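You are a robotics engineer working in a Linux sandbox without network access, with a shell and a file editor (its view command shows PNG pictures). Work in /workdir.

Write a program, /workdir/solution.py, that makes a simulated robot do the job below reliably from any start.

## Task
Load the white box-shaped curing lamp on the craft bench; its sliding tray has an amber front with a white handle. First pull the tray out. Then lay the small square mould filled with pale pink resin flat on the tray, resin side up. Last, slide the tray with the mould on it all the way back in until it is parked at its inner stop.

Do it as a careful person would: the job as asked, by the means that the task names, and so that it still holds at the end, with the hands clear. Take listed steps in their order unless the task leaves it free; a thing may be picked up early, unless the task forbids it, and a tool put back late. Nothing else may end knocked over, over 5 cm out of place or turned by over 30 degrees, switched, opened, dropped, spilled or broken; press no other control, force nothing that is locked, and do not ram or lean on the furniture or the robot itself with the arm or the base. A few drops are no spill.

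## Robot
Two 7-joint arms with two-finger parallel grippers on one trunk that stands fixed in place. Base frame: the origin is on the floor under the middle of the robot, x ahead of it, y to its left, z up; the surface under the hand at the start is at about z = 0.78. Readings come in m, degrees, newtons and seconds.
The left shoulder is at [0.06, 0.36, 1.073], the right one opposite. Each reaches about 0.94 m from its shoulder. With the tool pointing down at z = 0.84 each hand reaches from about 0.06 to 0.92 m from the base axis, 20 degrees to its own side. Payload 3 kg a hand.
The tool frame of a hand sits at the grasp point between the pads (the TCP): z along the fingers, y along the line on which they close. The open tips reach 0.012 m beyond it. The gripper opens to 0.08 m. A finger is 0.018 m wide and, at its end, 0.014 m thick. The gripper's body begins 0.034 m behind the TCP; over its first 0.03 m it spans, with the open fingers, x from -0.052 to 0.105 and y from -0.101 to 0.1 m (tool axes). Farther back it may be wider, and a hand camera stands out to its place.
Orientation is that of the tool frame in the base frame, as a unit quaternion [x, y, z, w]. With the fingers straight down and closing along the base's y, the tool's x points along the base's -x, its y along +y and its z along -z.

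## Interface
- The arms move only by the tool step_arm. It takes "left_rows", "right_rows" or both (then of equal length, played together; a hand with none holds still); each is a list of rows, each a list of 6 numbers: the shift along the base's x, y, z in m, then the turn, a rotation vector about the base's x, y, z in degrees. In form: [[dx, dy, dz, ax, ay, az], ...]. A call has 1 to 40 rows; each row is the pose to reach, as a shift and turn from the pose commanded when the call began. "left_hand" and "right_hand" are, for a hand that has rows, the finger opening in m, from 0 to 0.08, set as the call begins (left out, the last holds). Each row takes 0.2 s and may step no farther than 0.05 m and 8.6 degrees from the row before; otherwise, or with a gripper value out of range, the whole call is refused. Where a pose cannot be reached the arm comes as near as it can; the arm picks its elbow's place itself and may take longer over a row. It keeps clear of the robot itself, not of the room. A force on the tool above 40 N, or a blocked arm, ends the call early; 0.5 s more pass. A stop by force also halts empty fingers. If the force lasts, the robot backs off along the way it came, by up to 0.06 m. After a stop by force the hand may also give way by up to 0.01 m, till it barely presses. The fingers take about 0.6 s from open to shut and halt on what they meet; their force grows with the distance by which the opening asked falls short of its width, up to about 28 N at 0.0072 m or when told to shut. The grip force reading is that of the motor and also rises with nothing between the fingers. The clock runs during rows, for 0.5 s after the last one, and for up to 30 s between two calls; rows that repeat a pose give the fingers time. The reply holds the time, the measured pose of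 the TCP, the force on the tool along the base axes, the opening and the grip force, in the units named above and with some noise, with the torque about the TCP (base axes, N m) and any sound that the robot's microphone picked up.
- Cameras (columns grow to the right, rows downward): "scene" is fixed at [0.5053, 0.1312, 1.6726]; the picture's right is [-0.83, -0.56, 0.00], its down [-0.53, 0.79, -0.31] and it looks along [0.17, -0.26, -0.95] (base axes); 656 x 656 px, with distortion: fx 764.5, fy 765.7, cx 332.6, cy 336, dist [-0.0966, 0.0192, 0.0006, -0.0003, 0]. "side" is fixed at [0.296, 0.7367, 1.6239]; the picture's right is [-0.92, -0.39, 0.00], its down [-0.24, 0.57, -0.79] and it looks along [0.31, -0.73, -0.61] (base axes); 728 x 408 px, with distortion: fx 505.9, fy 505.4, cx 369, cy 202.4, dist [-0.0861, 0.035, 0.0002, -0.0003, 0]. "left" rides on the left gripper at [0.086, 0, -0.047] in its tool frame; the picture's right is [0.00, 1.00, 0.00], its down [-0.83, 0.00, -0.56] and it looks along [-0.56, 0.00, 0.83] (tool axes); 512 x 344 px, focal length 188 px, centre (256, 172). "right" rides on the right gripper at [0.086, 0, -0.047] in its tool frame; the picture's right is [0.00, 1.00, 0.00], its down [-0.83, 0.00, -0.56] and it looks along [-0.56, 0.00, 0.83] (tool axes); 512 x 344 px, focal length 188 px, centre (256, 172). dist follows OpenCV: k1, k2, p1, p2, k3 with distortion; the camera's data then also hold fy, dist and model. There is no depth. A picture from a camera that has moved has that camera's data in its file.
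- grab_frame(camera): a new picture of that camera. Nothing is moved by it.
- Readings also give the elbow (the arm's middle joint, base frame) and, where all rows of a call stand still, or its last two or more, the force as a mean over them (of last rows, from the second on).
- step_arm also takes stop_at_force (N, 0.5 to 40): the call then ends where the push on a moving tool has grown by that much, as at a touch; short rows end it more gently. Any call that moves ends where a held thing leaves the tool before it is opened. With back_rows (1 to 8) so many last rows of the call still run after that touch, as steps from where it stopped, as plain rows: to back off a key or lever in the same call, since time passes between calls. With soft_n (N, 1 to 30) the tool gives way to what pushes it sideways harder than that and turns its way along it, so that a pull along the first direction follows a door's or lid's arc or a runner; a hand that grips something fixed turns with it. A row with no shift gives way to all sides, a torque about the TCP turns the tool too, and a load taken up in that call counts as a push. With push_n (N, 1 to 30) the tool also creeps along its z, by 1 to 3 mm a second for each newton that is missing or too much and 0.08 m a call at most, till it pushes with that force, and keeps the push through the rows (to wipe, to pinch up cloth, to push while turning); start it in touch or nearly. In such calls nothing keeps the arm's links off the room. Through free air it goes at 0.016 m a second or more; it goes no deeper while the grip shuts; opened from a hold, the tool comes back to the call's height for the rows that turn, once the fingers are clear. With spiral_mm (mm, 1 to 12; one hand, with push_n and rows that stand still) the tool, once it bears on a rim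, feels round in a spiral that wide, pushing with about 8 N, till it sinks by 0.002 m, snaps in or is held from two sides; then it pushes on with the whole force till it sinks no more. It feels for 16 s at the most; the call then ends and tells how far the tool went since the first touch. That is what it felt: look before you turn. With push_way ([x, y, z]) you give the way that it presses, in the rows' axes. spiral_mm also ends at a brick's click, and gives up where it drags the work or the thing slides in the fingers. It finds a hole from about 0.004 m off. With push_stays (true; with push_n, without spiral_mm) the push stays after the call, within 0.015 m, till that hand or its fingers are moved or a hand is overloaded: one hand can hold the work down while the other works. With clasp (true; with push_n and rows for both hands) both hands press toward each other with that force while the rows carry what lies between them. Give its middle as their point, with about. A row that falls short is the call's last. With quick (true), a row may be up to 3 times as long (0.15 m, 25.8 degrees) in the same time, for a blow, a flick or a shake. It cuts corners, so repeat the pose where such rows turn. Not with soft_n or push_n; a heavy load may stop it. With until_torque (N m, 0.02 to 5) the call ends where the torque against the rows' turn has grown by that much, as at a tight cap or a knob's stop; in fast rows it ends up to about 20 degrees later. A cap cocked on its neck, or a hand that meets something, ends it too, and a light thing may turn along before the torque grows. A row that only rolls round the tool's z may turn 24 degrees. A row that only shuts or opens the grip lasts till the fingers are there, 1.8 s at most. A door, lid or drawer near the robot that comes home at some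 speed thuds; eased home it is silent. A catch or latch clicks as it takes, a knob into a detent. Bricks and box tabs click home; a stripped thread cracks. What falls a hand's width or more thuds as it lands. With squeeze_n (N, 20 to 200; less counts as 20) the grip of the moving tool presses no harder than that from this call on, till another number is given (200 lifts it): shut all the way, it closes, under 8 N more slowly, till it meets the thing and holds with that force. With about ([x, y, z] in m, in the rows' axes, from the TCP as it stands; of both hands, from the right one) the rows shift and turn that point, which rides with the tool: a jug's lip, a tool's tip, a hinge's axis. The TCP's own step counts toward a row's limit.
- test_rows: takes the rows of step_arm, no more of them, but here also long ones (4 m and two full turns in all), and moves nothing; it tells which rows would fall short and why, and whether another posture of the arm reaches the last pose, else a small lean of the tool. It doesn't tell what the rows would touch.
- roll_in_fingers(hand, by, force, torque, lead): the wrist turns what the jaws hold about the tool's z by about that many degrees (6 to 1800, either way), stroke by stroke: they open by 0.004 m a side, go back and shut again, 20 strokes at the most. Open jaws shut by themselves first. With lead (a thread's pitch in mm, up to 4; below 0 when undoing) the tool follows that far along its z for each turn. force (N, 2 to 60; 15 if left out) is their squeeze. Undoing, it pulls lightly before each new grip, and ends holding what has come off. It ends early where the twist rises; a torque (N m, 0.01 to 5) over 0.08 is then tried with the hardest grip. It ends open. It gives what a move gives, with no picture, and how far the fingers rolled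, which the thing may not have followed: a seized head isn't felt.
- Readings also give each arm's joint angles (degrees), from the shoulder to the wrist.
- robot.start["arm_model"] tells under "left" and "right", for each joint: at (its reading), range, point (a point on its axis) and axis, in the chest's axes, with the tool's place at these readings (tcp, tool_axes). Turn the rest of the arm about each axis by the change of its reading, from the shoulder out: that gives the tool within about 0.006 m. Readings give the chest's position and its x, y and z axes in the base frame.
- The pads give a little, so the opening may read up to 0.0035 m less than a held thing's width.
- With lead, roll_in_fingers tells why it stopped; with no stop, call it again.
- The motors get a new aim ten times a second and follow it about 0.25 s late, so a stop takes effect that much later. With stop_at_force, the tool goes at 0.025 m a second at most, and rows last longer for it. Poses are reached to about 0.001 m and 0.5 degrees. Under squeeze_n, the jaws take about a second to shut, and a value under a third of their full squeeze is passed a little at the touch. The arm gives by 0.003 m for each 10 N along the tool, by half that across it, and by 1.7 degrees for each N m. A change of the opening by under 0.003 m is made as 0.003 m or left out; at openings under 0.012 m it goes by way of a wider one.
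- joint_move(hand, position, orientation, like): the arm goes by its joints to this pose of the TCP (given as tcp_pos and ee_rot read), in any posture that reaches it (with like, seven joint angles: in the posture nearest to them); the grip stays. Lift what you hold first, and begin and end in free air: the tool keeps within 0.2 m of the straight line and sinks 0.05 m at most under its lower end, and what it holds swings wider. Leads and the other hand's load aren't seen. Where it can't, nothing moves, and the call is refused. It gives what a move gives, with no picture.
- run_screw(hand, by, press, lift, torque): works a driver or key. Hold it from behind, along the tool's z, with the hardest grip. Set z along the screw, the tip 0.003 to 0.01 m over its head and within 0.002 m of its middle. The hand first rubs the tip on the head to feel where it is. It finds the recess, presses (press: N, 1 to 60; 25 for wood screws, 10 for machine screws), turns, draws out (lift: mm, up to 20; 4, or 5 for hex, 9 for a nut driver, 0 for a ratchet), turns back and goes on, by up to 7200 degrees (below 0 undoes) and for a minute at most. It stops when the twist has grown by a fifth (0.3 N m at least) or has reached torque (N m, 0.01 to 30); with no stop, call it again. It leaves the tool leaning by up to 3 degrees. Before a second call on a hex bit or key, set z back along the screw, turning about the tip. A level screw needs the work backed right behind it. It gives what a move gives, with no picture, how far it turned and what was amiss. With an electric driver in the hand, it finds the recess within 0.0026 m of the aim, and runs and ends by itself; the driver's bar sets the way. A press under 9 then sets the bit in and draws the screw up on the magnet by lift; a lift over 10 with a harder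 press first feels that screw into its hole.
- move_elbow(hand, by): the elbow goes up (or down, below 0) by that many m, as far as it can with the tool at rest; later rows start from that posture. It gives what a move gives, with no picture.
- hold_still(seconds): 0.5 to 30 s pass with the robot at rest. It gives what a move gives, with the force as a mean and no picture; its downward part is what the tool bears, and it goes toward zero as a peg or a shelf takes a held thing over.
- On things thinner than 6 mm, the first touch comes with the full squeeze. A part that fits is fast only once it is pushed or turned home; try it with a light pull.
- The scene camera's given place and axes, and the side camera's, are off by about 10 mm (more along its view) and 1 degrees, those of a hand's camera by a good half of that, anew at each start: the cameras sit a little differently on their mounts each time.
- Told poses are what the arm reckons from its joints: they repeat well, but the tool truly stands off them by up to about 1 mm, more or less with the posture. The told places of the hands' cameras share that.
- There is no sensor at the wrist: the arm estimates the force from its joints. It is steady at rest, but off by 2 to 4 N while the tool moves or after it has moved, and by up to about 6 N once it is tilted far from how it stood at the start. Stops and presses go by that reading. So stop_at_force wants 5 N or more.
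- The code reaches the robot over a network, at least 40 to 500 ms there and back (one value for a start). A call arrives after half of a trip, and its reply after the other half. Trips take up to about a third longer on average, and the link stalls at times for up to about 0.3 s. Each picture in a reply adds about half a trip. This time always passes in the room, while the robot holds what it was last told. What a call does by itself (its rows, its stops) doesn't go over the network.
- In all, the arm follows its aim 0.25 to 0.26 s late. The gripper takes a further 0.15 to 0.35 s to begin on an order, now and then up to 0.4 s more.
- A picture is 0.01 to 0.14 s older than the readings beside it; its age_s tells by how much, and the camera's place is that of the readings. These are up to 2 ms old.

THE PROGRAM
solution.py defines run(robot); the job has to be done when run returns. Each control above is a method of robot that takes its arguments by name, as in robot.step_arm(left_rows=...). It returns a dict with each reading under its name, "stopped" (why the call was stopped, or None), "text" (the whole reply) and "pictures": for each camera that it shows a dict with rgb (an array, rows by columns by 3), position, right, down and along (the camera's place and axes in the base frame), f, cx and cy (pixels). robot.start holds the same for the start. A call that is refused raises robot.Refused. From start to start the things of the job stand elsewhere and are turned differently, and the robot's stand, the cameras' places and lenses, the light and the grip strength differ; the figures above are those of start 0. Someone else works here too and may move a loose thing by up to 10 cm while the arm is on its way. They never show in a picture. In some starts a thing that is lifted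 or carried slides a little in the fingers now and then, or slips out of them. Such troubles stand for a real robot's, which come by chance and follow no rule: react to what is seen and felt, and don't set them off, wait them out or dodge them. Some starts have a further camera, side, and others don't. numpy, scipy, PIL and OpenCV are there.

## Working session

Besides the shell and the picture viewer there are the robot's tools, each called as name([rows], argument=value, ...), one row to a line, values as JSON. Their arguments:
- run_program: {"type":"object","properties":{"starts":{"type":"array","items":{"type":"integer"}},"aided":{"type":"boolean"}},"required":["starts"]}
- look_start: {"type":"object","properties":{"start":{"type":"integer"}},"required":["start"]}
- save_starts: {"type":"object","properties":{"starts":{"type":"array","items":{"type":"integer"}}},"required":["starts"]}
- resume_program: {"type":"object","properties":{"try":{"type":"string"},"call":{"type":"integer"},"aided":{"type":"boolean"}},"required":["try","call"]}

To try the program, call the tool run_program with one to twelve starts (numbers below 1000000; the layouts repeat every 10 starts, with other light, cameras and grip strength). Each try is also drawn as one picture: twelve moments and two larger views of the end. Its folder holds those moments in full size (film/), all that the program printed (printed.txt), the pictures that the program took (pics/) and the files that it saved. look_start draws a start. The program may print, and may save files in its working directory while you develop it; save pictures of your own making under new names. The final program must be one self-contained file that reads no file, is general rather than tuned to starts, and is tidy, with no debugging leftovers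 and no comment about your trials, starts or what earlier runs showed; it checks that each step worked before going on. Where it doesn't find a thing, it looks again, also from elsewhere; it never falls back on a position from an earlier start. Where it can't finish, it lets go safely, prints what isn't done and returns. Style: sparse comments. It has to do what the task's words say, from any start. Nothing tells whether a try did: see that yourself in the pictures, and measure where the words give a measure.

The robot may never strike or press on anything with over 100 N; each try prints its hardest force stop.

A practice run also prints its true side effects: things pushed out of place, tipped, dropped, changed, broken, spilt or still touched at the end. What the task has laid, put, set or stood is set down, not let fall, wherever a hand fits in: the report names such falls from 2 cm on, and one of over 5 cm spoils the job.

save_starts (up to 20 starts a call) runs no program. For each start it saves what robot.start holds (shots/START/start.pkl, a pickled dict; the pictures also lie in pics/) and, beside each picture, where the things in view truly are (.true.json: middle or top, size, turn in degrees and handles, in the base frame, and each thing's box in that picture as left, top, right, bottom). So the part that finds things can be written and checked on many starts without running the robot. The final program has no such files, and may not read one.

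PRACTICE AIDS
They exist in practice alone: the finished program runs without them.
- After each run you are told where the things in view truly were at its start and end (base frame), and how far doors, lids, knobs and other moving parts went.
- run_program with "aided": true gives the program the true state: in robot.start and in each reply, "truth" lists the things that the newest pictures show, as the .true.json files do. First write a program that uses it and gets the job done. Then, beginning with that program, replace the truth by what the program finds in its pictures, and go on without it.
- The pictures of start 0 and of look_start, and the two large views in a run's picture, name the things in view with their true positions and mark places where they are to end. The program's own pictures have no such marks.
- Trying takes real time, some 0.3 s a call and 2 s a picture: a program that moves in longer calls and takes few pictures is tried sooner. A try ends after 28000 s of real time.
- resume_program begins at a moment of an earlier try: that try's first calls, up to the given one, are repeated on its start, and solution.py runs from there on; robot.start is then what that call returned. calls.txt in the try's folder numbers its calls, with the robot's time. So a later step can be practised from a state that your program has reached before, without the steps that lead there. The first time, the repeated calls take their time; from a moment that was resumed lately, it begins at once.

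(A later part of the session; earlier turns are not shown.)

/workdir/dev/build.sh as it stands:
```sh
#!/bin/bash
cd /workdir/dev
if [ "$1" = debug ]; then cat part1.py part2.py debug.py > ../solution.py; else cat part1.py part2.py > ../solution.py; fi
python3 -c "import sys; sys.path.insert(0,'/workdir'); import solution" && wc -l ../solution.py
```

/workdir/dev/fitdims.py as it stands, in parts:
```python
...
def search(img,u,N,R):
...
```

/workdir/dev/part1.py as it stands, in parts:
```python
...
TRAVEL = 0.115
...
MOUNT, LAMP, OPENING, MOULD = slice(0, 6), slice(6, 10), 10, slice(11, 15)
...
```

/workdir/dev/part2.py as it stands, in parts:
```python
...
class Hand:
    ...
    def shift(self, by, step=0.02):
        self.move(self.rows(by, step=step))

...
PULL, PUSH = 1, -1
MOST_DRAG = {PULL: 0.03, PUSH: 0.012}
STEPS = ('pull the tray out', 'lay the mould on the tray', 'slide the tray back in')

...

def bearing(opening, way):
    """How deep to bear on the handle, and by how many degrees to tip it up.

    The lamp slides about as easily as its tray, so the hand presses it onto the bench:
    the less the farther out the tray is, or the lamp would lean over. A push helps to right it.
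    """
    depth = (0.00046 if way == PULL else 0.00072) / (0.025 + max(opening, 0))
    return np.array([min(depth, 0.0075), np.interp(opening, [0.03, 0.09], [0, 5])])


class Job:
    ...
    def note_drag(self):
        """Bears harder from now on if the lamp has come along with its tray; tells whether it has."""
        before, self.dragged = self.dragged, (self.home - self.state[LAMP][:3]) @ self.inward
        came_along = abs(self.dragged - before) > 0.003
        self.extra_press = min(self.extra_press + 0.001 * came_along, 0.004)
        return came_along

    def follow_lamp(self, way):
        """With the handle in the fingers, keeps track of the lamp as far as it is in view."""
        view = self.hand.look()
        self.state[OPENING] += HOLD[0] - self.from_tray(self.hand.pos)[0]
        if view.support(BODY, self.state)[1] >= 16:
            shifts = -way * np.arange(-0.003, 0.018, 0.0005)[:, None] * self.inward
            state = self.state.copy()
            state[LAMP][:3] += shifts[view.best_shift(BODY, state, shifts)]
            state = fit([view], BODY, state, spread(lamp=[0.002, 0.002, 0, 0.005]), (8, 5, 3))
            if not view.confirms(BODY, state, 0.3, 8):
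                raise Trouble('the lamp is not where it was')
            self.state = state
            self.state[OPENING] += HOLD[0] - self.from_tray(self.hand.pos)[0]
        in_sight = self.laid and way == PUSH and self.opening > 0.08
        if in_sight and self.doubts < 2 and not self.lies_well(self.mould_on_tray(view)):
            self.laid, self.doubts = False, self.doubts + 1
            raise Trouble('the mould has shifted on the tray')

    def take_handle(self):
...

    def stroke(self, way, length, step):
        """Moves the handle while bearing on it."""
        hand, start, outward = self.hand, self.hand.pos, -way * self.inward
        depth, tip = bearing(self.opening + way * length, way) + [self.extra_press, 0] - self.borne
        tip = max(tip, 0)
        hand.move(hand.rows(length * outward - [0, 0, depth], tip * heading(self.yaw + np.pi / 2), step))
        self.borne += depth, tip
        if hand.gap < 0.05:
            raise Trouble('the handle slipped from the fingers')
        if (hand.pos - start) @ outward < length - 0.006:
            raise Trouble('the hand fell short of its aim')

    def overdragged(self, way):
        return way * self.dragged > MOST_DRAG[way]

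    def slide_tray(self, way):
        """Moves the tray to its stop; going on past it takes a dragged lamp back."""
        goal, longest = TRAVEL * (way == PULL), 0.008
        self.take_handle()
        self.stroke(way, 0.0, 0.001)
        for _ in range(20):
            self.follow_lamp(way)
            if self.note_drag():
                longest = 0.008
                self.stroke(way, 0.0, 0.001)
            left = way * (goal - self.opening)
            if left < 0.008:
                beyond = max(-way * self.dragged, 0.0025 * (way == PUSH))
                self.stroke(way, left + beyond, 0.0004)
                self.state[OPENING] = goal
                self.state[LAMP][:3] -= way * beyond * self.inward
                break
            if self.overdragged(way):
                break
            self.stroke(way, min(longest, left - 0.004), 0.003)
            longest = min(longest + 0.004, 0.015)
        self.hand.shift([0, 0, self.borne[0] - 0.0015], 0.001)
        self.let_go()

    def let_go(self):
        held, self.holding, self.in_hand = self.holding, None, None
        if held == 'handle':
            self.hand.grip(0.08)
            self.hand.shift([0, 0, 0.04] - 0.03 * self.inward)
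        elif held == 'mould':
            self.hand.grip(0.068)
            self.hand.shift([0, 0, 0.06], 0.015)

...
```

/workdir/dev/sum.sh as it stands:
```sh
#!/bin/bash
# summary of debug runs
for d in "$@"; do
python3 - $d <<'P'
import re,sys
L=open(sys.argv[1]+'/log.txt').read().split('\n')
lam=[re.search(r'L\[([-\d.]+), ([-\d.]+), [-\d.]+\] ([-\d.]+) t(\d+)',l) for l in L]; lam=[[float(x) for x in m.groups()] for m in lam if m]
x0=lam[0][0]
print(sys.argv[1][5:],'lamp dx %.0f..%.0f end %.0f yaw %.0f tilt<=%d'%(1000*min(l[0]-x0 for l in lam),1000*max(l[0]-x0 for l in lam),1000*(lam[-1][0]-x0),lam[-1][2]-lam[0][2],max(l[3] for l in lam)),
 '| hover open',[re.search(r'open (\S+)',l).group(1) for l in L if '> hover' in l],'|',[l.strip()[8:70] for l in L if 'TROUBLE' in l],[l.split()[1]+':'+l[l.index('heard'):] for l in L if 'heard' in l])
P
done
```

run_program(starts=[28], aided=true)

```text
start 28: the program ran to its end; ended at 178 s after 111 calls; force stops 0; side effects: none; picture: runs/022_start28/film.png
truly, at the start (base frame, m): curing tray middle [0.944, -0.05, 0.797], slid to 0.0 (shut 0.0, open 0.115); filled resin mould middle [0.554, -0.043, 0.785], turned -21.0 degrees; heart bead board middle [0.702, 0.175, 0.783], turned -76.0 degrees; label roll middle [0.738, 0.268, 0.805], turned -90.0 degrees; label roll middle [0.688, 0.32, 0.805], turned -90.0 degrees; fish bead board middle [0.722, 0.075, 0.783], turned -109.0 degrees; heat press heat dial middle [0.832, 0.176, 0.838], turned to 0.0 degrees (shut 0.0, open 180.0); spent label roll middle [0.698, 0.388, 0.805], turned -90.0 degrees; heat press switch middle [0.824, 0.315, 0.83], turned to -0.0 degrees (shut 0.0, open 20.0); brooch middle [0.692, -0.27, 0.785], turned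 -90.0 degrees; rubber stamp middle [0.695, -0.36, 0.812], turned -112.0 degrees; bangle middle [0.74, -0.2, 0.786], turned -90.0 degrees; pin back middle [0.71, 0.475, 0.786], turned -90.0 degrees; heat press middle [0.933, 0.24, 0.821], turned -90.0 degrees; ink pad middle [0.78, -0.38, 0.787], turned -81.0 degrees; ultrasonic cleaner start button middle [0.864, -0.328, 0.828], slid to -0.0 (shut 0.0, open 0.002)
truly, at the end (base frame, m): curing tray middle [0.943, -0.049, 0.797], slid to 0.0007 (shut 0.0, open 0.115); filled resin mould middle [0.554, -0.043, 0.785], turned -21.0 degrees; uv lamp start button middle [0.943, -0.094, 0.865], slid to -0.0 (shut 0.0, open 0.002); uv lamp middle [0.985, -0.051, 0.822], turned -92.0 degrees; fish bead board middle [0.722, 0.075, 0.783], turned -109.0 degrees; bangle middle [0.74, -0.2, 0.786], turned -90.0 degrees; heat press heat dial middle [0.832, 0.176, 0.838], turned to 0.0 degrees (shut 0.0, open 180.0); ultrasonic cleaner middle [0.94, -0.3, 0.823], turned -90.0 degrees; ultrasonic cleaner lid middle [0.944, -0.3, 0.869], turned to -0.0 degrees (shut 0.0, open 100.0); heart bead board middle [0.702, 0.175, 0.783], turned -76.0 degrees; brooch middle [0.692, -0.27, 0.785], turned -90.0 degrees; ultrasonic cleaner start button middle [0.864, -0.328, 0.828], slid to -0.0 (shut 0.0, open 0.002); uv lamp cord middle [1.127, -0.092, 0.807]; heat press middle [0.933, 0.24, 0.821], turned -90.0 degrees; uv lamp plug middle [1.168, -0.11, 0.91], turned -90.0 degrees; heat press cord middle [1.124, 0.138, 0.807]
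truly, parts that move: curing tray slides from 0 (shut) to 115 (open) mm: 0 at the start, 0 to 111.3 on the way, 0.7 at the end; heat press heat dial turns from 0 (shut) to 180 (open) degrees: 0 at the start, 0 to 0 on the way, 0 at the end; heat press switch turns from 0 (shut) to 20 (open) degrees: -0 at the start, -0 to -0 on the way, -0 at the end; ultrasonic cleaner start button slides from 0 (shut) to 2 (open) mm: -0 at the start, -0 to -0 on the way, -0 at the end; press lever turns from 0 (shut) to 32 (open) degrees: -0 at the start, -0 to -0 on the way, -0 at the end; ultrasonic cleaner lid turns from 0 (shut) to 100 (open) degrees: -0 at the start, -0 to -0 on the way, -0 at the end; uv lamp start button slides from 0 (shut) to 2 (open) mm: -0 at the start, -0 to -0 on the way, -0 at the end
```

```bash
cd /workdir && cut -c1-150 runs/022_start28/log.txt
```

```text
== 0.00046 open   0.0 lamp   0.0 [0.985, -0.05, 0.822] -90.0 hz 0.81 [-1.1, -3.2, 0.3] 
nudged   open  -0.0 lamp   3.2 [0.988, -0.049, 0.822] -90.0 hz 0.81 [-3.6, -2.3, -0.7] 
pull     open  42.2 lamp   2.7 [0.988, -0.049, 0.822] -90.0 hz 0.81 [4.1, -0.2, 8.3] 
pull     open  67.0 lamp   2.7 [0.988, -0.049, 0.822] -90.0 hz 0.81 [4.8, 0.3, 5.4] 
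pull     open  91.2 lamp   1.1 [0.986, -0.049, 0.822] -90.0 hz 0.809 [4.5, -0.5, 4.7] 
pull     open 110.5 lamp  -1.3 [0.984, -0.05, 0.822] -91.0 hz 0.809 [1.5, -2.5, 3.0] 
   seen out [-0.6  0.5] yaw -0.65 open 110.7
push     open   4.4 lamp   0.2 [0.985, -0.05, 0.822] -91.0 hz 0.81 [-7.1, -5.2, 12.5] 
   seen in [-0.9  0.7] yaw -1.07 open 1.1
== 0.00058 open   0.8 lamp  -0.9 [0.984, -0.05, 0.822] -91.0 hz 0.81 [-0.9, -1.7, -0.4] 
nudged   open  -0.0 lamp   3.2 [0.988, -0.05, 0.822] -91.0 hz 0.81 [-5.4, -2.9, 1.2] 
pull     open  41.8 lamp   2.4 [0.987, -0.05, 0.823] -91.0 hz 0.809 [4.1, -0.7, 10.1] 
pull     open  67.0 lamp   2.6 [0.987, -0.05, 0.823] -91.0 hz 0.808 [5.0, -0.2, 3.5] 
pull     open  89.9 lamp   0.6 [0.986, -0.05, 0.823] -91.0 hz 0.808 [3.4, -0.7, 3.7] 
pull     open 110.7 lamp  -0.7 [0.984, -0.05, 0.823] -91.0 hz 0.808 [5.0, -0.1, 3.6] 
   seen out [0.1 1. ] yaw -1.44 open 110.9
push     open   3.9 lamp   0.7 [0.985, -0.05, 0.822] -91.0 hz 0.81 [-6.7, -3.6, 13.2] 
   seen in [-0.9  1.2] yaw -1.67 open 0.5
== 0.00052 open   0.4 lamp  -0.9 [0.984, -0.05, 0.822] -92.0 hz 0.81 [-0.8, -1.9, -0.3] 
nudged   open  -0.0 lamp   2.6 [0.988, -0.05, 0.822] -92.0 hz 0.81 [-4.5, -1.5, -1.3] 
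pull     open  42.0 lamp   2.0 [0.987, -0.05, 0.823] -92.0 hz 0.809 [5.1, -0.8, 8.5] 
pull     open  66.2 lamp   1.6 [0.987, -0.05, 0.822] -92.0 hz 0.809 [4.3, -0.4, 5.0] 
pull     open  90.9 lamp   0.1 [0.985, -0.051, 0.823] -92.0 hz 0.808 [4.2, -0.5, 4.5] 
pull     open 111.2 lamp  -1.6 [0.984, -0.051, 0.823] -92.0 hz 0.808 [5.6, 1.7, 3.5] 
   seen out [-0.5  1.8] yaw -2.13 open 111.5
push     open   4.5 lamp  -0.2 [0.985, -0.051, 0.822] -92.0 hz 0.81 [-6.3, -4.0, 12.0] 
   seen in [-0.4  1.9] yaw -2.44 open 0.7
```

```bash
cd /workdir && cp dev/part2.py dev/part2_v4.py && python3 - <<'P'
s=open('dev/part2.py').read()
def sub(a,b):
    global s
    assert s.count(a)==1,(s.count(a),a)
    s=s.replace(a,b)
sub('''MOST_DRAG = {PULL: 0.03, PUSH: 0.012}
''','''MOST_DRAG = {PULL: 0.02, PUSH: 0.012}
PAST_STOP = {PULL: -0.002, PUSH: 0.0025}
''')
sub('''def bearing(opening, way):
    """How deep to bear on the handle, and by how many degrees to tip it up.

    The lamp slides about as easily as its tray, so the hand presses it onto the bench:
    the less the farther out the tray is, or the lamp would lean over. A push helps to right it.
    """
    depth = (0.00046 if way == PULL else 0.00072) / (0.025 + max(opening, 0))
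    return np.array([min(depth, 0.0075), np.interp(opening, [0.03, 0.09], [0, 5])])
''','''def bearing(opening):
    """How deep to bear on the handle, and by how many degrees to tip it up.

    The lamp slides about as easily as its tray, so the hand presses it onto the bench:
    the less the farther out the tray is, or the lamp would lean over.
    """
    depth = 0.00052 / (0.025 + max(opening, 0))
    return np.array([min(depth, 0.0075), np.interp(opening, [0.03, 0.11], [0, 6])])
''')
sub("came_along = abs(self.dragged - before) > 0.003","came_along = abs(self.dragged - before) > 0.004")
sub("shifts = -way * np.arange(-0.003, 0.018, 0.0005)[:, None] * self.inward","shifts = -way * np.arange(-0.003, 0.028, 0.0005)[:, None] * self.inward")
sub("bearing(self.opening + way * length, way)","bearing(self.opening + way * length)")
sub('''    def stroke(self, way, length, step):
''','''    def set_back(self):
        """Eases the lamp a little inward by its shut tray, to make up for its creep during the pull."""
        start, moved = self.hand.pos, 0.0
        for _ in range(10):
            self.hand.shift(0.001 * self.inward)
            moved = (self.hand.pos - start) @ self.inward
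            if moved - self.dragged > 0.002:
                break
        self.hand.shift(-0.003 * self.inward)
        self.state[LAMP][:3] += moved * self.inward
        self.dragged -= moved

    def stroke(self, way, length, step):
''')
a=s.index("    def slide_tray(self, way):"); b=s.index("    def let_go(self):")
s=s[:a]+'''    def slide_tray(self, way):
        """Moves the tray to its stop; going on past it takes a dragged lamp back."""
        goal, longest = TRAVEL * (way == PULL), 0.012
        self.take_handle()
        if way == PULL and self.opening < 0.002:
            self.set_back()
        self.stroke(way, 0.0, 0.001)
        for _ in range(20):
            self.follow_lamp(way)
            if self.note_drag():
                longest = 0.008
                self.stroke(way, 0.0, 0.001)
            left = way * (goal - self.opening)
            if left < (longest if way == PULL else 0.008):
                beyond = max(-way * self.dragged, PAST_STOP[way])
                self.stroke(way, left + beyond, longest / 6 if way == PULL else 0.0004)
                self.state[OPENING] = goal
                self.state[LAMP][:3] -= way * beyond * self.inward
                break
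            if self.overdragged(way):
                break
            self.stroke(way, min(longest, left - 0.004), longest / 6)
            longest = min(1.5 * longest, 0.025)
        self.hand.shift([0, 0, self.borne[0] - 0.0015], 0.002)
        self.let_go()

'''+s[b:]
open('dev/part2.py','w').write(s)
P
dev/build.sh debug; grep -h "plan_grasp" runs/0{08,11,12,13,19}*/log.txt | cut -c1-40 | sort | uniq -c
```

```text
1029 ../solution.py
      1   > plan_grasp (20, np.float64(-0.366562
      1   > plan_grasp (20, np.float64(-0.553065
      1   > plan_grasp (20, np.float64(-0.590971
      1   > plan_grasp (20, np.float64(-0.663845
      1   > plan_grasp (20, np.float64(-0.804137
      1   > plan_grasp (20, np.float64(-0.836985
      1   > plan_grasp (20, np.float64(0.0501414
      1   > plan_grasp (20, np.float64(0.2077306
      1   > plan_grasp (20, np.float64(0.2329669
      1   > plan_grasp (20, np.float64(0.3925455
      8   > plan_grasp Grasp(tilt=20, yaw=np.flo
      4   > plan_grasp Grasp(tilt=25, yaw=np.flo
```

run_program(starts=[28,29,3,8], aided=true)

```text
start 28: the program ran to its end; ended at 496 s after 365 calls; force stops 0; side effects: none; picture: runs/023_start28/film.png
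truly, at the start (base frame, m): curing tray middle [0.944, -0.05, 0.797], slid to 0.0 (shut 0.0, open 0.115); filled resin mould middle [0.554, -0.043, 0.785], turned -21.0 degrees; heart bead board middle [0.702, 0.175, 0.783], turned -76.0 degrees; label roll middle [0.738, 0.268, 0.805], turned -90.0 degrees; label roll middle [0.688, 0.32, 0.805], turned -90.0 degrees; fish bead board middle [0.722, 0.075, 0.783], turned -109.0 degrees; heat press heat dial middle [0.832, 0.176, 0.838], turned to 0.0 degrees (shut 0.0, open 180.0); spent label roll middle [0.698, 0.388, 0.805], turned -90.0 degrees; heat press switch middle [0.824, 0.315, 0.83], turned to -0.0 degrees (shut 0.0, open 20.0); brooch middle [0.692, -0.27, 0.785], turned -90.0 degrees; rubber stamp middle [0.695, -0.36, 0.812], turned -112.0 degrees; bangle middle [0.74, -0.2, 0.786], turned -90.0 degrees; pin back middle [0.71, 0.475, 0.786], turned -90.0 degrees; heat press middle [0.933, 0.24, 0.821], turned -90.0 degrees; ink pad middle [0.78, -0.38, 0.787], turned -81.0 degrees; ultrasonic cleaner start button middle [0.864, -0.328, 0.828], slid to -0.0 (shut 0.0, open 0.002)
truly, at the end (base frame, m): curing tray middle [0.942, -0.071, 0.797], slid to -0.0 (shut 0.0, open 0.115); filled resin mould middle [0.975, -0.079, 0.794], turned -11.0 degrees; fish bead board middle [0.722, 0.075, 0.783], turned -109.0 degrees; uv lamp start button middle [0.935, -0.116, 0.865], slid to -0.0 (shut 0.0, open 0.002); bangle middle [0.74, -0.2, 0.786], turned -90.0 degrees; heat press heat dial middle [0.832, 0.176, 0.838], turned to 0.0 degrees (shut 0.0, open 180.0); heart bead board middle [0.702, 0.175, 0.783], turned -76.0 degrees; uv lamp middle [0.982, -0.079, 0.822], turned -101.0 degrees;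 brooch middle [0.692, -0.27, 0.785], turned -90.0 degrees; label roll middle [0.738, 0.268, 0.805], turned -90.0 degrees; ultrasonic cleaner start button middle [0.864, -0.328, 0.828], slid to -0.0 (shut 0.0, open 0.002); ultrasonic cleaner lid middle [0.944, -0.3, 0.869], turned to -0.0 degrees (shut 0.0, open 100.0); spent label roll middle [0.698, 0.388, 0.805], turned -90.0 degrees; rubber stamp middle [0.695, -0.36, 0.812], turned -112.0 degrees; label roll middle [0.688, 0.32, 0.805], turned -90.0 degrees; ultrasonic cleaner middle [0.94, -0.3, 0.823], turned -90.0 degrees
truly, parts that move: curing tray slides from 0 (shut) to 115 (open) mm: 0 at the start, 0 to 110.3 on the way, -0 at the end; heat press heat dial turns from 0 (shut) to 180 (open) degrees: 0 at the start, 0 to 0 on the way, 0 at the end; heat press switch turns from 0 (shut) to 20 (open) degrees: -0 at the start, -0 to -0 on the way, -0 at the end; ultrasonic cleaner start button slides from 0 (shut) to 2 (open) mm: -0 at the start, -0 to -0 on the way, -0 at the end; press lever turns from 0 (shut) to 32 (open) degrees: -0 at the start, -0 to -0 on the way, -0 at the end; ultrasonic cleaner lid turns from 0 (shut) to 100 (open) degrees: -0 at the start, -0 to -0 on the way, -0 at the end; uv lamp start button slides from 0 (shut) to 2 (open) mm: -0 at the start, -0 to -0 on the way, -0 at the end
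Setback: the mould has shifted on the tray
Done.

start 29: the program ran to its end; ended at 123 s after 103 calls; force stops 0; side effects: none; picture: runs/023_start29/film.png
truly, at the start (base frame, m): curing tray middle [0.894, 0.0, 0.797], slid to 0.0 (shut 0.0, open 0.115); filled resin mould middle [0.545, -0.102, 0.785], turned 113.0 degrees; rubber stamp middle [0.645, -0.31, 0.812], turned -112.0 degrees; brooch middle [0.642, -0.22, 0.785], turned -90.0 degrees; ink pad middle [0.73, -0.33, 0.787], turned -81.0 degrees; ultrasonic cleaner start button middle [0.814, -0.278, 0.828], slid to -0.0 (shut 0.0, open 0.002); bangle middle [0.69, -0.15, 0.786], turned -90.0 degrees; order card middle [0.69, -0.45, 0.78], turned -90.0 degrees; ultrasonic cleaner lid middle [0.894, -0.25, 0.869], turned to -0.0 degrees (shut 0.0, open 100.0); heart bead board middle [0.652, 0.225, 0.783], turned -76.0 degrees; label roll middle [0.688, 0.318, 0.805], turned -90.0 degrees; label roll middle [0.638, 0.37, 0.805], turned -90.0 degrees; heat press heat dial middle [0.782, 0.226, 0.838], turned to 0.0 degrees (shut 0.0, open 180.0); ultrasonic cleaner middle [0.89, -0.25, 0.823], turned -90.0 degrees; fish bead board middle [0.672, 0.125, 0.783], turned -109.0 degrees; calculator clear key middle [0.639, -0.567, 0.798], slid to -0.0 (shut 0.0, open 0.002)
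truly, at the end (base frame, m): curing tray middle [0.894, 0.0, 0.797], slid to 0.0 (shut 0.0, open 0.115); filled resin mould middle [0.927, -0.001, 0.794], turned 89.0 degrees; fish bead board middle [0.672, 0.125, 0.783], turned -109.0 degrees; uv lamp start button middle [0.894, -0.045, 0.865], slid to -0.0 (shut 0.0, open 0.002); bangle middle [0.69, -0.15, 0.786], turned -90.0 degrees; heat press heat dial middle [0.782, 0.226, 0.838], turned to 0.0 degrees (shut 0.0, open 180.0); heart bead board middle [0.652, 0.225, 0.783], turned -76.0 degrees; uv lamp middle [0.935, -0.001, 0.822], turned -91.0 degrees; brooch middle [0.642, -0.22, 0.785], turned -90.0 degrees; label roll middle [0.638, 0.37, 0.805], turned -90.0 degrees; spent label roll middle [0.648, 0.438, 0.805], turned -90.0 degrees; ultrasonic cleaner start button middle [0.814, -0.278, 0.828], slid to -0.0 (shut 0.0, open 0.002); ultrasonic cleaner lid middle [0.894, -0.25, 0.869], turned to -0.0 degrees (shut 0.0, open 100.0); label roll middle [0.688, 0.318, 0.805], turned -90.0 degrees; rubber stamp middle [0.645, -0.31, 0.812], turned -112.0 degrees; ultrasonic cleaner middle [0.89, -0.25, 0.823], turned -90.0 degrees
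truly, parts that move: curing tray slides from 0 (shut) to 115 (open) mm: 0 at the start, 0 to 114.5 on the way, 0 at the end; ultrasonic cleaner start button slides from 0 (shut) to 2 (open) mm: -0 at the start, -0 to -0 on the way, -0 at the end; ultrasonic cleaner lid turns from 0 (shut) to 100 (open) degrees: -0 at the start, -0 to -0 on the way, -0 at the end; heat press heat dial turns from 0 (shut) to 180 (open) degrees: 0 at the start, 0 to 0 on the way, 0 at the end; calculator clear key slides from 0 (shut) to 2 (open) mm: -0 at the start, -0 to -0 on the way, -0 at the end; calculator one key slides from 0 (shut) to 2 (open) mm: -0 at the start, -0 to -0 on the way, -0 at the end; calculator four key slides from 0 (shut) to 2 (open) mm: -0 at the start, -0 to -0 on the way, -0 at the end; calculator seven key slides from 0 (shut) to 2 (open) mm: -0 at the start, -0 to -0 on the way, -0 at the end
Setback: the mould is not where it was
Done.

start 3: the program ran to its end; ended at 112 s after 83 calls; force stops 0; side effects: none; picture: runs/023_start3/film.png
truly, at the start (base frame, m): curing tray middle [0.894, -0.05, 0.797], slid to 0.0 (shut 0.0, open 0.115); filled resin mould middle [0.46, -0.019, 0.785], turned 148.0 degrees; curing tray bed top [0.915, -0.05, 0.789], turned -90.0 degrees; heart bead board middle [0.652, 0.175, 0.783], turned -76.0 degrees; label roll middle [0.688, 0.268, 0.805], turned -90.0 degrees; fish bead board middle [0.672, 0.075, 0.783], turned -109.0 degrees; label roll middle [0.638, 0.32, 0.805], turned -90.0 degrees; heat press heat dial middle [0.782, 0.176, 0.838], turned to 0.0 degrees (shut 0.0, open 180.0); rubber stamp middle [0.645, -0.36, 0.812], turned -112.0 degrees; brooch middle [0.642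, -0.27, 0.785], turned -90.0 degrees; heat press switch middle [0.774, 0.315, 0.83], turned to -0.0 degrees (shut 0.0, open 20.0); spent label roll middle [0.648, 0.388, 0.805], turned -90.0 degrees; ink pad middle [0.73, -0.38, 0.787], turned -81.0 degrees; bangle middle [0.69, -0.2, 0.786], turned -90.0 degrees; order card middle [0.69, -0.5, 0.78], turned -90.0 degrees; ultrasonic cleaner start button middle [0.814, -0.328, 0.828], slid to -0.0 (shut 0.0, open 0.002)
truly, at the end (base frame, m): curing tray middle [0.892, -0.05, 0.797], slid to 0.0 (shut 0.0, open 0.115); filled resin mould middle [0.926, -0.05, 0.794], turned 179.0 degrees; curing tray bed top [0.913, -0.05, 0.789], turned -91.0 degrees; fish bead board middle [0.672, 0.075, 0.783], turned -109.0 degrees; uv lamp start button middle [0.892, -0.095, 0.865], slid to -0.0 (shut 0.0, open 0.002); bangle middle [0.69, -0.2, 0.786], turned -90.0 degrees; heat press heat dial middle [0.782, 0.176, 0.838], turned to 0.0 degrees (shut 0.0, open 180.0); heart bead board middle [0.652, 0.175, 0.783], turned -76.0 degrees; uv lamp middle [0.933, -0.051, 0.822], turned -91.0 degrees; brooch middle [0.642, -0.27, 0.785], turned -90.0 degrees; spent label roll middle [0.648, 0.388, 0.805], turned -90.0 degrees; ultrasonic cleaner start button middle [0.814, -0.328, 0.828], slid to -0.0 (shut 0.0, open 0.002); label roll middle [0.638, 0.32, 0.805], turned -90.0 degrees; ultrasonic cleaner lid middle [0.894, -0.3, 0.869], turned to -0.0 degrees (shut 0.0, open 100.0); label roll middle [0.688, 0.268, 0.805], turned -90.0 degrees; rubber stamp middle [0.645, -0.36, 0.812], turned -112.0 degrees
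truly, parts that move: curing tray slides from 0 (shut) to 115 (open) mm: 0 at the start, 0 to 112.7 on the way, 0 at the end; heat press heat dial turns from 0 (shut) to 180 (open) degrees: 0 at the start, 0 to 0 on the way, 0 at the end; heat press switch turns from 0 (shut) to 20 (open) degrees: -0 at the start, -0 to -0 on the way, -0 at the end; ultrasonic cleaner start button slides from 0 (shut) to 2 (open) mm: -0 at the start, -0 to -0 on the way, -0 at the end; press lever turns from 0 (shut) to 32 (open) degrees: -0 at the start, -0 to -0 on the way, -0 at the end; calculator clear key slides from 0 (shut) to 2 (open) mm: -0 at the start, -0 to -0 on the way, -0 at the end; ultrasonic cleaner lid turns from 0 (shut) to 100 (open) degrees: -0 at the start, -0 to -0 on the way, -0 at the end; uv lamp start button slides from 0 (shut) to 2 (open) mm: -0 at the start, -0 to -0 on the way, -0 at the end
Done.

start 8: the program ran to its end; ended at 104 s after 88 calls; force stops 0; side effects: none; picture: runs/023_start8/film.png
truly, at the start (base frame, m): curing tray middle [0.944, -0.05, 0.797], slid to 0.0 (shut 0.0, open 0.115); filled resin mould middle [0.554, -0.043, 0.785], turned -21.0 degrees; heart bead board middle [0.702, 0.175, 0.783], turned -76.0 degrees; rubber stamp middle [0.695, -0.36, 0.812], turned -112.0 degrees; fish bead board middle [0.722, 0.075, 0.783], turned -109.0 degrees; brooch middle [0.692, -0.27, 0.785], turned -90.0 degrees; label roll middle [0.688, 0.32, 0.805], turned -90.0 degrees; label roll middle [0.738, 0.268, 0.805], turned -90.0 degrees; heat press heat dial middle [0.832, 0.176, 0.838], turned to 0.0 degrees (shut 0.0, open 180.0); bangle middle [0.74, -0.2, 0.786], turned -90.0 degrees; spent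 label roll middle [0.698, 0.388, 0.805], turned -90.0 degrees; ink pad middle [0.78, -0.38, 0.787], turned -81.0 degrees; heat press switch middle [0.824, 0.315, 0.83], turned to -0.0 degrees (shut 0.0, open 20.0); order card middle [0.74, -0.5, 0.78], turned -90.0 degrees; ultrasonic cleaner start button middle [0.864, -0.328, 0.828], slid to -0.0 (shut 0.0, open 0.002)
truly, at the end (base frame, m): curing tray middle [0.945, -0.051, 0.797], slid to 0.0 (shut 0.0, open 0.115); filled resin mould middle [0.979, -0.051, 0.794], turned 0.0 degrees; fish bead board middle [0.722, 0.075, 0.783], turned -109.0 degrees; bangle middle [0.74, -0.2, 0.786], turned -90.0 degrees; uv lamp start button middle [0.946, -0.096, 0.865], slid to -0.0 (shut 0.0, open 0.002); heat press heat dial middle [0.832, 0.176, 0.838], turned to 0.0 degrees (shut 0.0, open 180.0); brooch middle [0.692, -0.27, 0.785], turned -90.0 degrees; uv lamp middle [0.986, -0.051, 0.822], turned -90.0 degrees; heart bead board middle [0.702, 0.175, 0.783], turned -76.0 degrees; ultrasonic cleaner start button middle [0.864, -0.328, 0.828], slid to -0.0 (shut 0.0, open 0.002); ultrasonic cleaner lid middle [0.944, -0.3, 0.869], turned to -0.0 degrees (shut 0.0, open 100.0); rubber stamp middle [0.695, -0.36, 0.812], turned -112.0 degrees; label roll middle [0.738, 0.268, 0.805], turned -90.0 degrees; ultrasonic cleaner middle [0.94, -0.3, 0.823], turned -90.0 degrees; spent label roll middle [0.698, 0.388, 0.805], turned -90.0 degrees; label roll middle [0.688, 0.32, 0.805], turned -90.0 degrees
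truly, parts that move: curing tray slides from 0 (shut) to 115 (open) mm: 0 at the start, 0 to 115 on the way, 0 at the end; heat press heat dial turns from 0 (shut) to 180 (open) degrees: 0 at the start, 0 to 0 on the way, 0 at the end; heat press switch turns from 0 (shut) to 20 (open) degrees: -0 at the start, -0 to -0 on the way, -0 at the end; ultrasonic cleaner start button slides from 0 (shut) to 2 (open) mm: -0 at the start, -0 to -0 on the way, -0 at the end; press lever turns from 0 (shut) to 32 (open) degrees: -0 at the start, -0 to -0 on the way, -0 at the end; ultrasonic cleaner lid turns from 0 (shut) to 100 (open) degrees: -0 at the start, -0 to -0 on the way, -0 at the end; uv lamp start button slides from 0 (shut) to 2 (open) mm: -0 at the start, -0 to -0 on the way, -0 at the end
Done.
```

```bash
cd /workdir && dev/sum.sh runs/023*; grep -h "follow_lamp H" runs/023_start28/log.txt | sed 's/.*yaw/yaw/' | tr '\n' '|'
```

```text
023_start28 lamp dx -29..15 end -3 yaw -11 tilt<=3 | hover open ['0.4', '110.4', '110.3', '109.6', '109.6', '109.6', '109.6', '108.7', '108.8', '108.7', '108.7', '107.5', '107.5', '107.6', '107.8', '107.4', '102.8', '102.7', '102.9', '103.0', '101.2', '101.1', '101.9', '101.9', '95.9', '95.8', '96.5', '96.5', '0.3'] | ['follow_lamp the mould has shifted on the tray'] []
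023_start29 lamp dx -2..3 end 0 yaw -1 tilt<=1 | hover open ['0.4', '114.6', '114.6', '114.6', '0.5'] | [] []
023_start3 lamp dx -4..3 end -2 yaw -1 tilt<=1 | hover open ['0.2', '112.9', '112.8', '0.1'] | [] ['stroke:heard: thud']
023_start8 lamp dx 0..3 end 1 yaw 0 tilt<=1 | hover open ['0.2', '115.1', '115.1', '0.4'] | [] []
```

```bash
cd /workdir && cat > dev/short.py <<'P'
import re,sys
L=open(sys.argv[1]+'/log.txt').read().split('\n')
a,b=float(sys.argv[2]),float(sys.argv[3]); t=0
for l in L:
    m=re.match(r'([\d.]+) (\w+) \[(.*?)\] F \[(.*?)\] g (\S+) (.*)',l)
    if m:
        t=float(m.group(1))
        if a<=t<=b:
            T=re.search(r'T([-\d.e]+) \[(.*?)\]',m.group(6)); Lp=re.search(r'L\[(.*?)\] (\S+) t(\d+)(.*)',m.group(6))
            print(t,m.group(2)[:8],m.group(3).replace(',',''),'F',m.group(4).replace(',',''),'o',T and T.group(1),'hz',T and T.group(2).split()[-1],'L',Lp and (Lp.group(1).replace(',','')+' '+Lp.group(2)+Lp.group(4)[:30]))
    elif a<=t<=b and ('TROUBLE' in l or '> hover' in l or ('-f' in sys.argv and '> follow' in l)): print('   ',re.sub(r'H \[.*?\] |mount.*','',l.strip()))
P
python3 dev/short.py runs/023_start28 17 46 -f; echo; python3 dev/short.py runs/023_start28 68 110 -f
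```

```text
19.0 grip 0.8861 -0.0513 0.815 F -3.3 -4.5 2.5 o -0.0 hz 0.81 L 0.985 -0.05 0.822 -90.0 
20.0 set_back 0.8865 -0.0506 0.8151 F -4.2 -4.0 0.1 o -0.0 hz 0.81 L 0.985 -0.05 0.822 -90.0 
21.0 set_back 0.8865 -0.0506 0.8151 F -4.5 -3.4 0.1 o -0.0 hz 0.81 L 0.985 -0.05 0.822 -90.0 
22.0 set_back 0.8876 -0.0503 0.8148 F -5.2 -2.6 -0.3 o -0.0 hz 0.81 L 0.987 -0.049 0.822 -90.0 
23.0 set_back 0.8887 -0.0501 0.815 F -5.1 -3.1 -0.7 o -0.0 hz 0.81 L 0.988 -0.049 0.822 -90.0 
24.0 set_back 0.8879 -0.0504 0.8151 F 2.7 0.1 -0.4 o 0.0 hz 0.81 L 0.987 -0.049 0.822 -90.0 
26.3 stroke 0.8876 -0.0505 0.8151 F -4.5 -4.7 9.7 o 0.0 hz 0.81 L 0.987 -0.049 0.822 -90.0 
    > follow_lamp  yaw -0.44 open 0.7 drag -2.6 x 0 
28.8 stroke 0.8778 -0.0506 0.815 F 5.3 -2.1 8.0 o 0.0096 hz 0.81 L 0.987 -0.049 0.822 -90.0 
    > follow_lamp  yaw -0.55 open 10.7 drag -1.8 x 0 
31.5 stroke 0.8597 -0.0505 0.815 F 4.0 -3.3 9.5 o 0.0278 hz 0.81 L 0.987 -0.049 0.822 -90.0 
    > follow_lamp  yaw -0.48 open 28.4 drag -2.0 x 0 
34.1 stroke 0.834 -0.0504 0.8136 F 4.8 -2.6 6.9 o 0.0522 hz 0.808 L 0.985 -0.05 0.823 -90.0 
    > follow_lamp  yaw -0.49 open 52.9 drag -1.6 x 0 
36.7 stroke 0.8093 -0.0497 0.8135 F 5.5 -2.4 3.7 o 0.0763 hz 0.808 L 0.984 -0.05 0.823 -91.0 
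    > follow_lamp  yaw -0.51 open 76.9 drag -0.3 x 0 
39.3 stroke 0.7839 -0.0493 0.8138 F 5.4 -0.6 4.6 o 0.0989 hz 0.808 L 0.982 -0.051 0.823 -91.0 
    > follow_lamp  yaw -0.53 open 100.2 drag 0.3 x 0 
41.3 stroke 0.7705 -0.0489 0.8133 F 2.6 -1.4 3.7 o 0.1102 hz 0.807 L 0.98 -0.051 0.823 -91.0 
42.5 slide_tr 0.7698 -0.049 0.8151 F 2.5 0.3 2.7 o 0.1103 hz 0.809 L 0.98 -0.052 0.822 -91.0 
44.9 grip 0.7698 -0.0491 0.8148 F -2.1 -2.1 -1.2 o 0.1103 hz 0.81 L 0.98 -0.052 0.822 -91.0 

69.9 carry 0.7153 -0.0475 0.8174 F -1.5 -1.0 0.5 o 0.1103 hz 0.81 L 0.98 -0.052 0.822 -91.0 
73.9 carry 0.8722 -0.0517 0.8179 F -0.4 -0.8 -1.1 o 0.1103 hz 0.81 L 0.98 -0.052 0.822 -91.0 
76.4 lower_to 0.872 -0.0521 0.8063 F -0.7 -1.3 0.7 o 0.1102 hz 0.81 L 0.98 -0.052 0.822 -91.0 stopped in row 7 (right hand)
78.6 grip 0.872 -0.0521 0.8063 F -0.6 -1.4 0.0 o 0.1102 hz 0.81 L 0.98 -0.052 0.822 -91.0 
80.2 let_go 0.8721 -0.0512 0.8653 F -0.2 -1.4 0.6 o 0.1102 hz 0.81 L 0.98 -0.052 0.822 -91.0 
81.1 rise_to 0.8723 -0.0523 0.881 F -0.4 -2.5 -1.3 o 0.1102 hz 0.81 L 0.98 -0.052 0.822 -91.0 
82.9 survey_l 0.7614 -0.0483 0.9403 F -0.9 -1.8 0.4 o 0.1102 hz 0.81 L 0.98 -0.052 0.822 -91.0 
85.0 hover_at 0.7358 -0.046 0.8508 F 0.0 -2.1 0.0 o 0.1102 hz 0.81 L 0.98 -0.052 0.822 -91.0 
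    > hover_at_handle  yaw -1.28 open 110.3 drag 5.0 x 0 
87.5 take_han 0.7703 -0.0496 0.8134 F -1.9 -2.5 -0.5 o 0.1102 hz 0.81 L 0.98 -0.052 0.822 -91.0 
88.5 take_han 0.7715 -0.0489 0.8153 F -3.7 -3.7 -1.4 o 0.1102 hz 0.81 L 0.98 -0.052 0.822 -91.0 
89.5 take_han 0.7713 -0.0488 0.8148 F -2.2 -3.1 -0.2 o 0.1102 hz 0.81 L 0.98 -0.052 0.822 -91.0 
91.7 grip 0.7713 -0.0489 0.8148 F -1.5 -3.1 -0.2 o 0.1102 hz 0.81 L 0.98 -0.052 0.822 -91.0 
93.3 stroke 0.7718 -0.0483 0.8149 F -1.2 -2.7 5.3 o 0.1102 hz 0.809 L 0.98 -0.052 0.822 -91.0 
    > follow_lamp  yaw -1.29 open 110.1 drag 5.0 x 0 
96.0 stroke 0.7819 -0.0474 0.8134 F -6.0 -1.0 5.4 o 0.1101 hz 0.808 L 0.99 -0.053 0.823 -92.0 
    > follow_lamp  yaw -1.31 open 110.5 drag 4.7 x 0 
97.5 stroke 0.7822 -0.0475 0.8129 F -6.2 -1.5 5.5 o 0.11 hz 0.807 L 0.99 -0.053 0.823 -92.0 
99.7 stroke 0.7907 -0.0479 0.8127 F -4.3 -1.3 5.0 o 0.1096 hz 0.807 L 0.998 -0.054 0.823 -92.0 
    > follow_lamp  yaw -1.33 open 109.9 drag -5.8 x 1 
101.1 stroke 0.7907 -0.0479 0.8127 F -4.3 -1.2 5.2 o 0.1095 hz 0.807 L 0.998 -0.054 0.823 -92.0 
102.6 slide_tr 0.7912 -0.048 0.8153 F -2.3 -1.6 3.8 o 0.1095 hz 0.81 L 0.999 -0.054 0.822 -92.0 
105.2 grip 0.7912 -0.048 0.8154 F -0.2 -2.2 -0.9 o 0.1095 hz 0.81 L 0.999 -0.054 0.822 -92.0 
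106.8 let_go 0.7617 -0.0482 0.8532 F -1.4 -2.0 -0.6 o 0.1095 hz 0.81 L 0.999 -0.054 0.822 -92.0 
107.7 hover_at 0.7566 -0.0509 0.8501 F -0.3 -2.3 -0.9 o 0.1095 hz 0.81 L 0.999 -0.054 0.822 -92.0 
    > hover_at_handle  yaw -2.00 open 109.6 drag -14.2 x 2 
109.4 rise_to 0.7562 -0.0509 0.8807 F 0.5 -1.2 -0.4 o 0.1095 hz 0.81 L 0.999 -0.054 0.822 -92.0 
```

```bash
cd /workdir && python3 dev/short.py runs/023_start28 425 490 | grep -v "take_han\|hover_at \|survey\|rise_to\|let_go"; python3 dev/short.py runs/023_start3 30 46 | grep stroke; grep heard runs/023_start3/log.txt | cut -c1-60
```

```text
425.7 stroke 0.7893 -0.0396 0.8099 F 2.7 -0.8 6.2 o 0.0959 hz 0.804 L 0.98 -0.074 0.825 -101.0 
427.9 stroke 0.7817 -0.0384 0.8101 F 2.0 -3.0 4.8 o 0.096 hz 0.804 L 0.973 -0.074 0.825 -101.0 
429.3 stroke 0.7816 -0.0384 0.8101 F 2.0 -2.9 5.0 o 0.096 hz 0.804 L 0.973 -0.074 0.825 -101.0 
431.5 stroke 0.7742 -0.0369 0.81 F 3.2 -2.7 5.5 o 0.0961 hz 0.804 L 0.966 -0.073 0.825 -101.0 
432.9 stroke 0.7742 -0.0369 0.8101 F 3.1 -2.6 5.9 o 0.0962 hz 0.804 L 0.966 -0.073 0.825 -101.0 
435.1 stroke 0.766 -0.036 0.81 F 3.9 -2.5 3.8 o 0.0963 hz 0.804 L 0.958 -0.072 0.825 -101.0 
436.5 stroke 0.7659 -0.036 0.81 F 3.4 -2.7 4.0 o 0.0964 hz 0.804 L 0.958 -0.072 0.825 -101.0 
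438.2 slide_tr 0.765 -0.0361 0.8154 F 1.4 -1.9 2.3 o 0.0964 hz 0.81 L 0.958 -0.072 0.822 -101.0 
440.8 grip 0.765 -0.0361 0.8154 F -1.1 -1.7 -1.2 o 0.0965 hz 0.81 L 0.958 -0.072 0.822 -101.0 
    > hover_at_handle  yaw -11.15 open 96.5 drag 24.9 x 4 
    > hover_at_handle  yaw -11.13 open 96.5 drag 24.9 x 4 
452.9 grip 0.7661 -0.0366 0.814 F -1.7 -1.3 1.0 o 0.0965 hz 0.81 L 0.958 -0.072 0.822 -101.0 
455.5 stroke 0.7656 -0.0356 0.8101 F -3.4 -2.3 6.3 o 0.0964 hz 0.805 L 0.956 -0.072 0.825 -101.0 
458.2 stroke 0.7763 -0.0364 0.8088 F -5.0 -0.8 5.4 o 0.0958 hz 0.805 L 0.966 -0.074 0.825 -102.0 
459.7 stroke 0.7766 -0.0364 0.8092 F -5.7 -2.1 5.0 o 0.0957 hz 0.805 L 0.966 -0.074 0.825 -102.0 
461.9 stroke 0.7842 -0.0381 0.8099 F -5.7 -0.7 6.0 o 0.0945 hz 0.807 L 0.973 -0.076 0.824 -102.0 
463.4 stroke 0.7843 -0.0381 0.8099 F -5.7 -0.6 6.0 o 0.0944 hz 0.807 L 0.973 -0.076 0.824 -102.0 
465.6 stroke 0.7921 -0.0395 0.8098 F -6.1 -0.1 5.8 o 0.0881 hz 0.807 L 0.975 -0.076 0.824 -102.0 
468.2 stroke 0.8038 -0.042 0.8099 F -6.3 -0.2 7.3 o 0.0763 hz 0.807 L 0.975 -0.076 0.824 -102.0 
470.9 stroke 0.8219 -0.0457 0.8105 F -7.6 -2.4 9.2 o 0.0579 hz 0.807 L 0.975 -0.076 0.824 -102.0 
473.4 stroke 0.8471 -0.0508 0.8123 F -6.5 -2.3 12.5 o 0.0332 hz 0.81 L 0.976 -0.077 0.822 -102.0 
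475.9 stroke 0.8723 -0.0562 0.8123 F -6.9 -2.1 13.2 o 0.0076 hz 0.81 L 0.976 -0.077 0.822 -102.0 
477.4 stroke 0.8762 -0.057 0.8125 F -6.2 -2.1 12.0 o 0.0034 hz 0.81 L 0.976 -0.077 0.822 -102.0 
483.7 stroke 0.8855 -0.0578 0.8117 F -6.5 -0.3 10.4 o -0.0 hz 0.81 L 0.982 -0.077 0.822 -102.0 
485.4 slide_tr 0.8853 -0.0599 0.8118 F -3.7 1.8 -1.1 o -0.0 hz 0.81 L 0.982 -0.078 0.822 -101.0 
487.7 grip 0.8854 -0.0605 0.8127 F -1.2 -1.5 -0.9 o -0.0 hz 0.81 L 0.982 -0.079 0.822 -101.0 
31.0 stroke 0.7844 -0.0508 0.8138 F 5.1 -0.9 7.1 o 0.0524 hz 0.809 L 0.936 -0.05 0.823 -90.0 
33.4 stroke 0.7591 -0.0504 0.814 F 5.0 2.0 5.3 o 0.0772 hz 0.809 L 0.935 -0.05 0.823 -90.0 
35.7 stroke 0.7342 -0.0503 0.8139 F 5.1 0.2 2.5 o 0.1 hz 0.809 L 0.933 -0.051 0.823 -90.0 
37.4 stroke 0.72 -0.0499 0.814 F 4.3 0.8 1.8 o 0.1121 hz 0.808 L 0.932 -0.051 0.823 -91.0 
100.8 stroke [0.8345, -0.0495, 0.8155] F [-8.9, -3.0, 11.8] 
```

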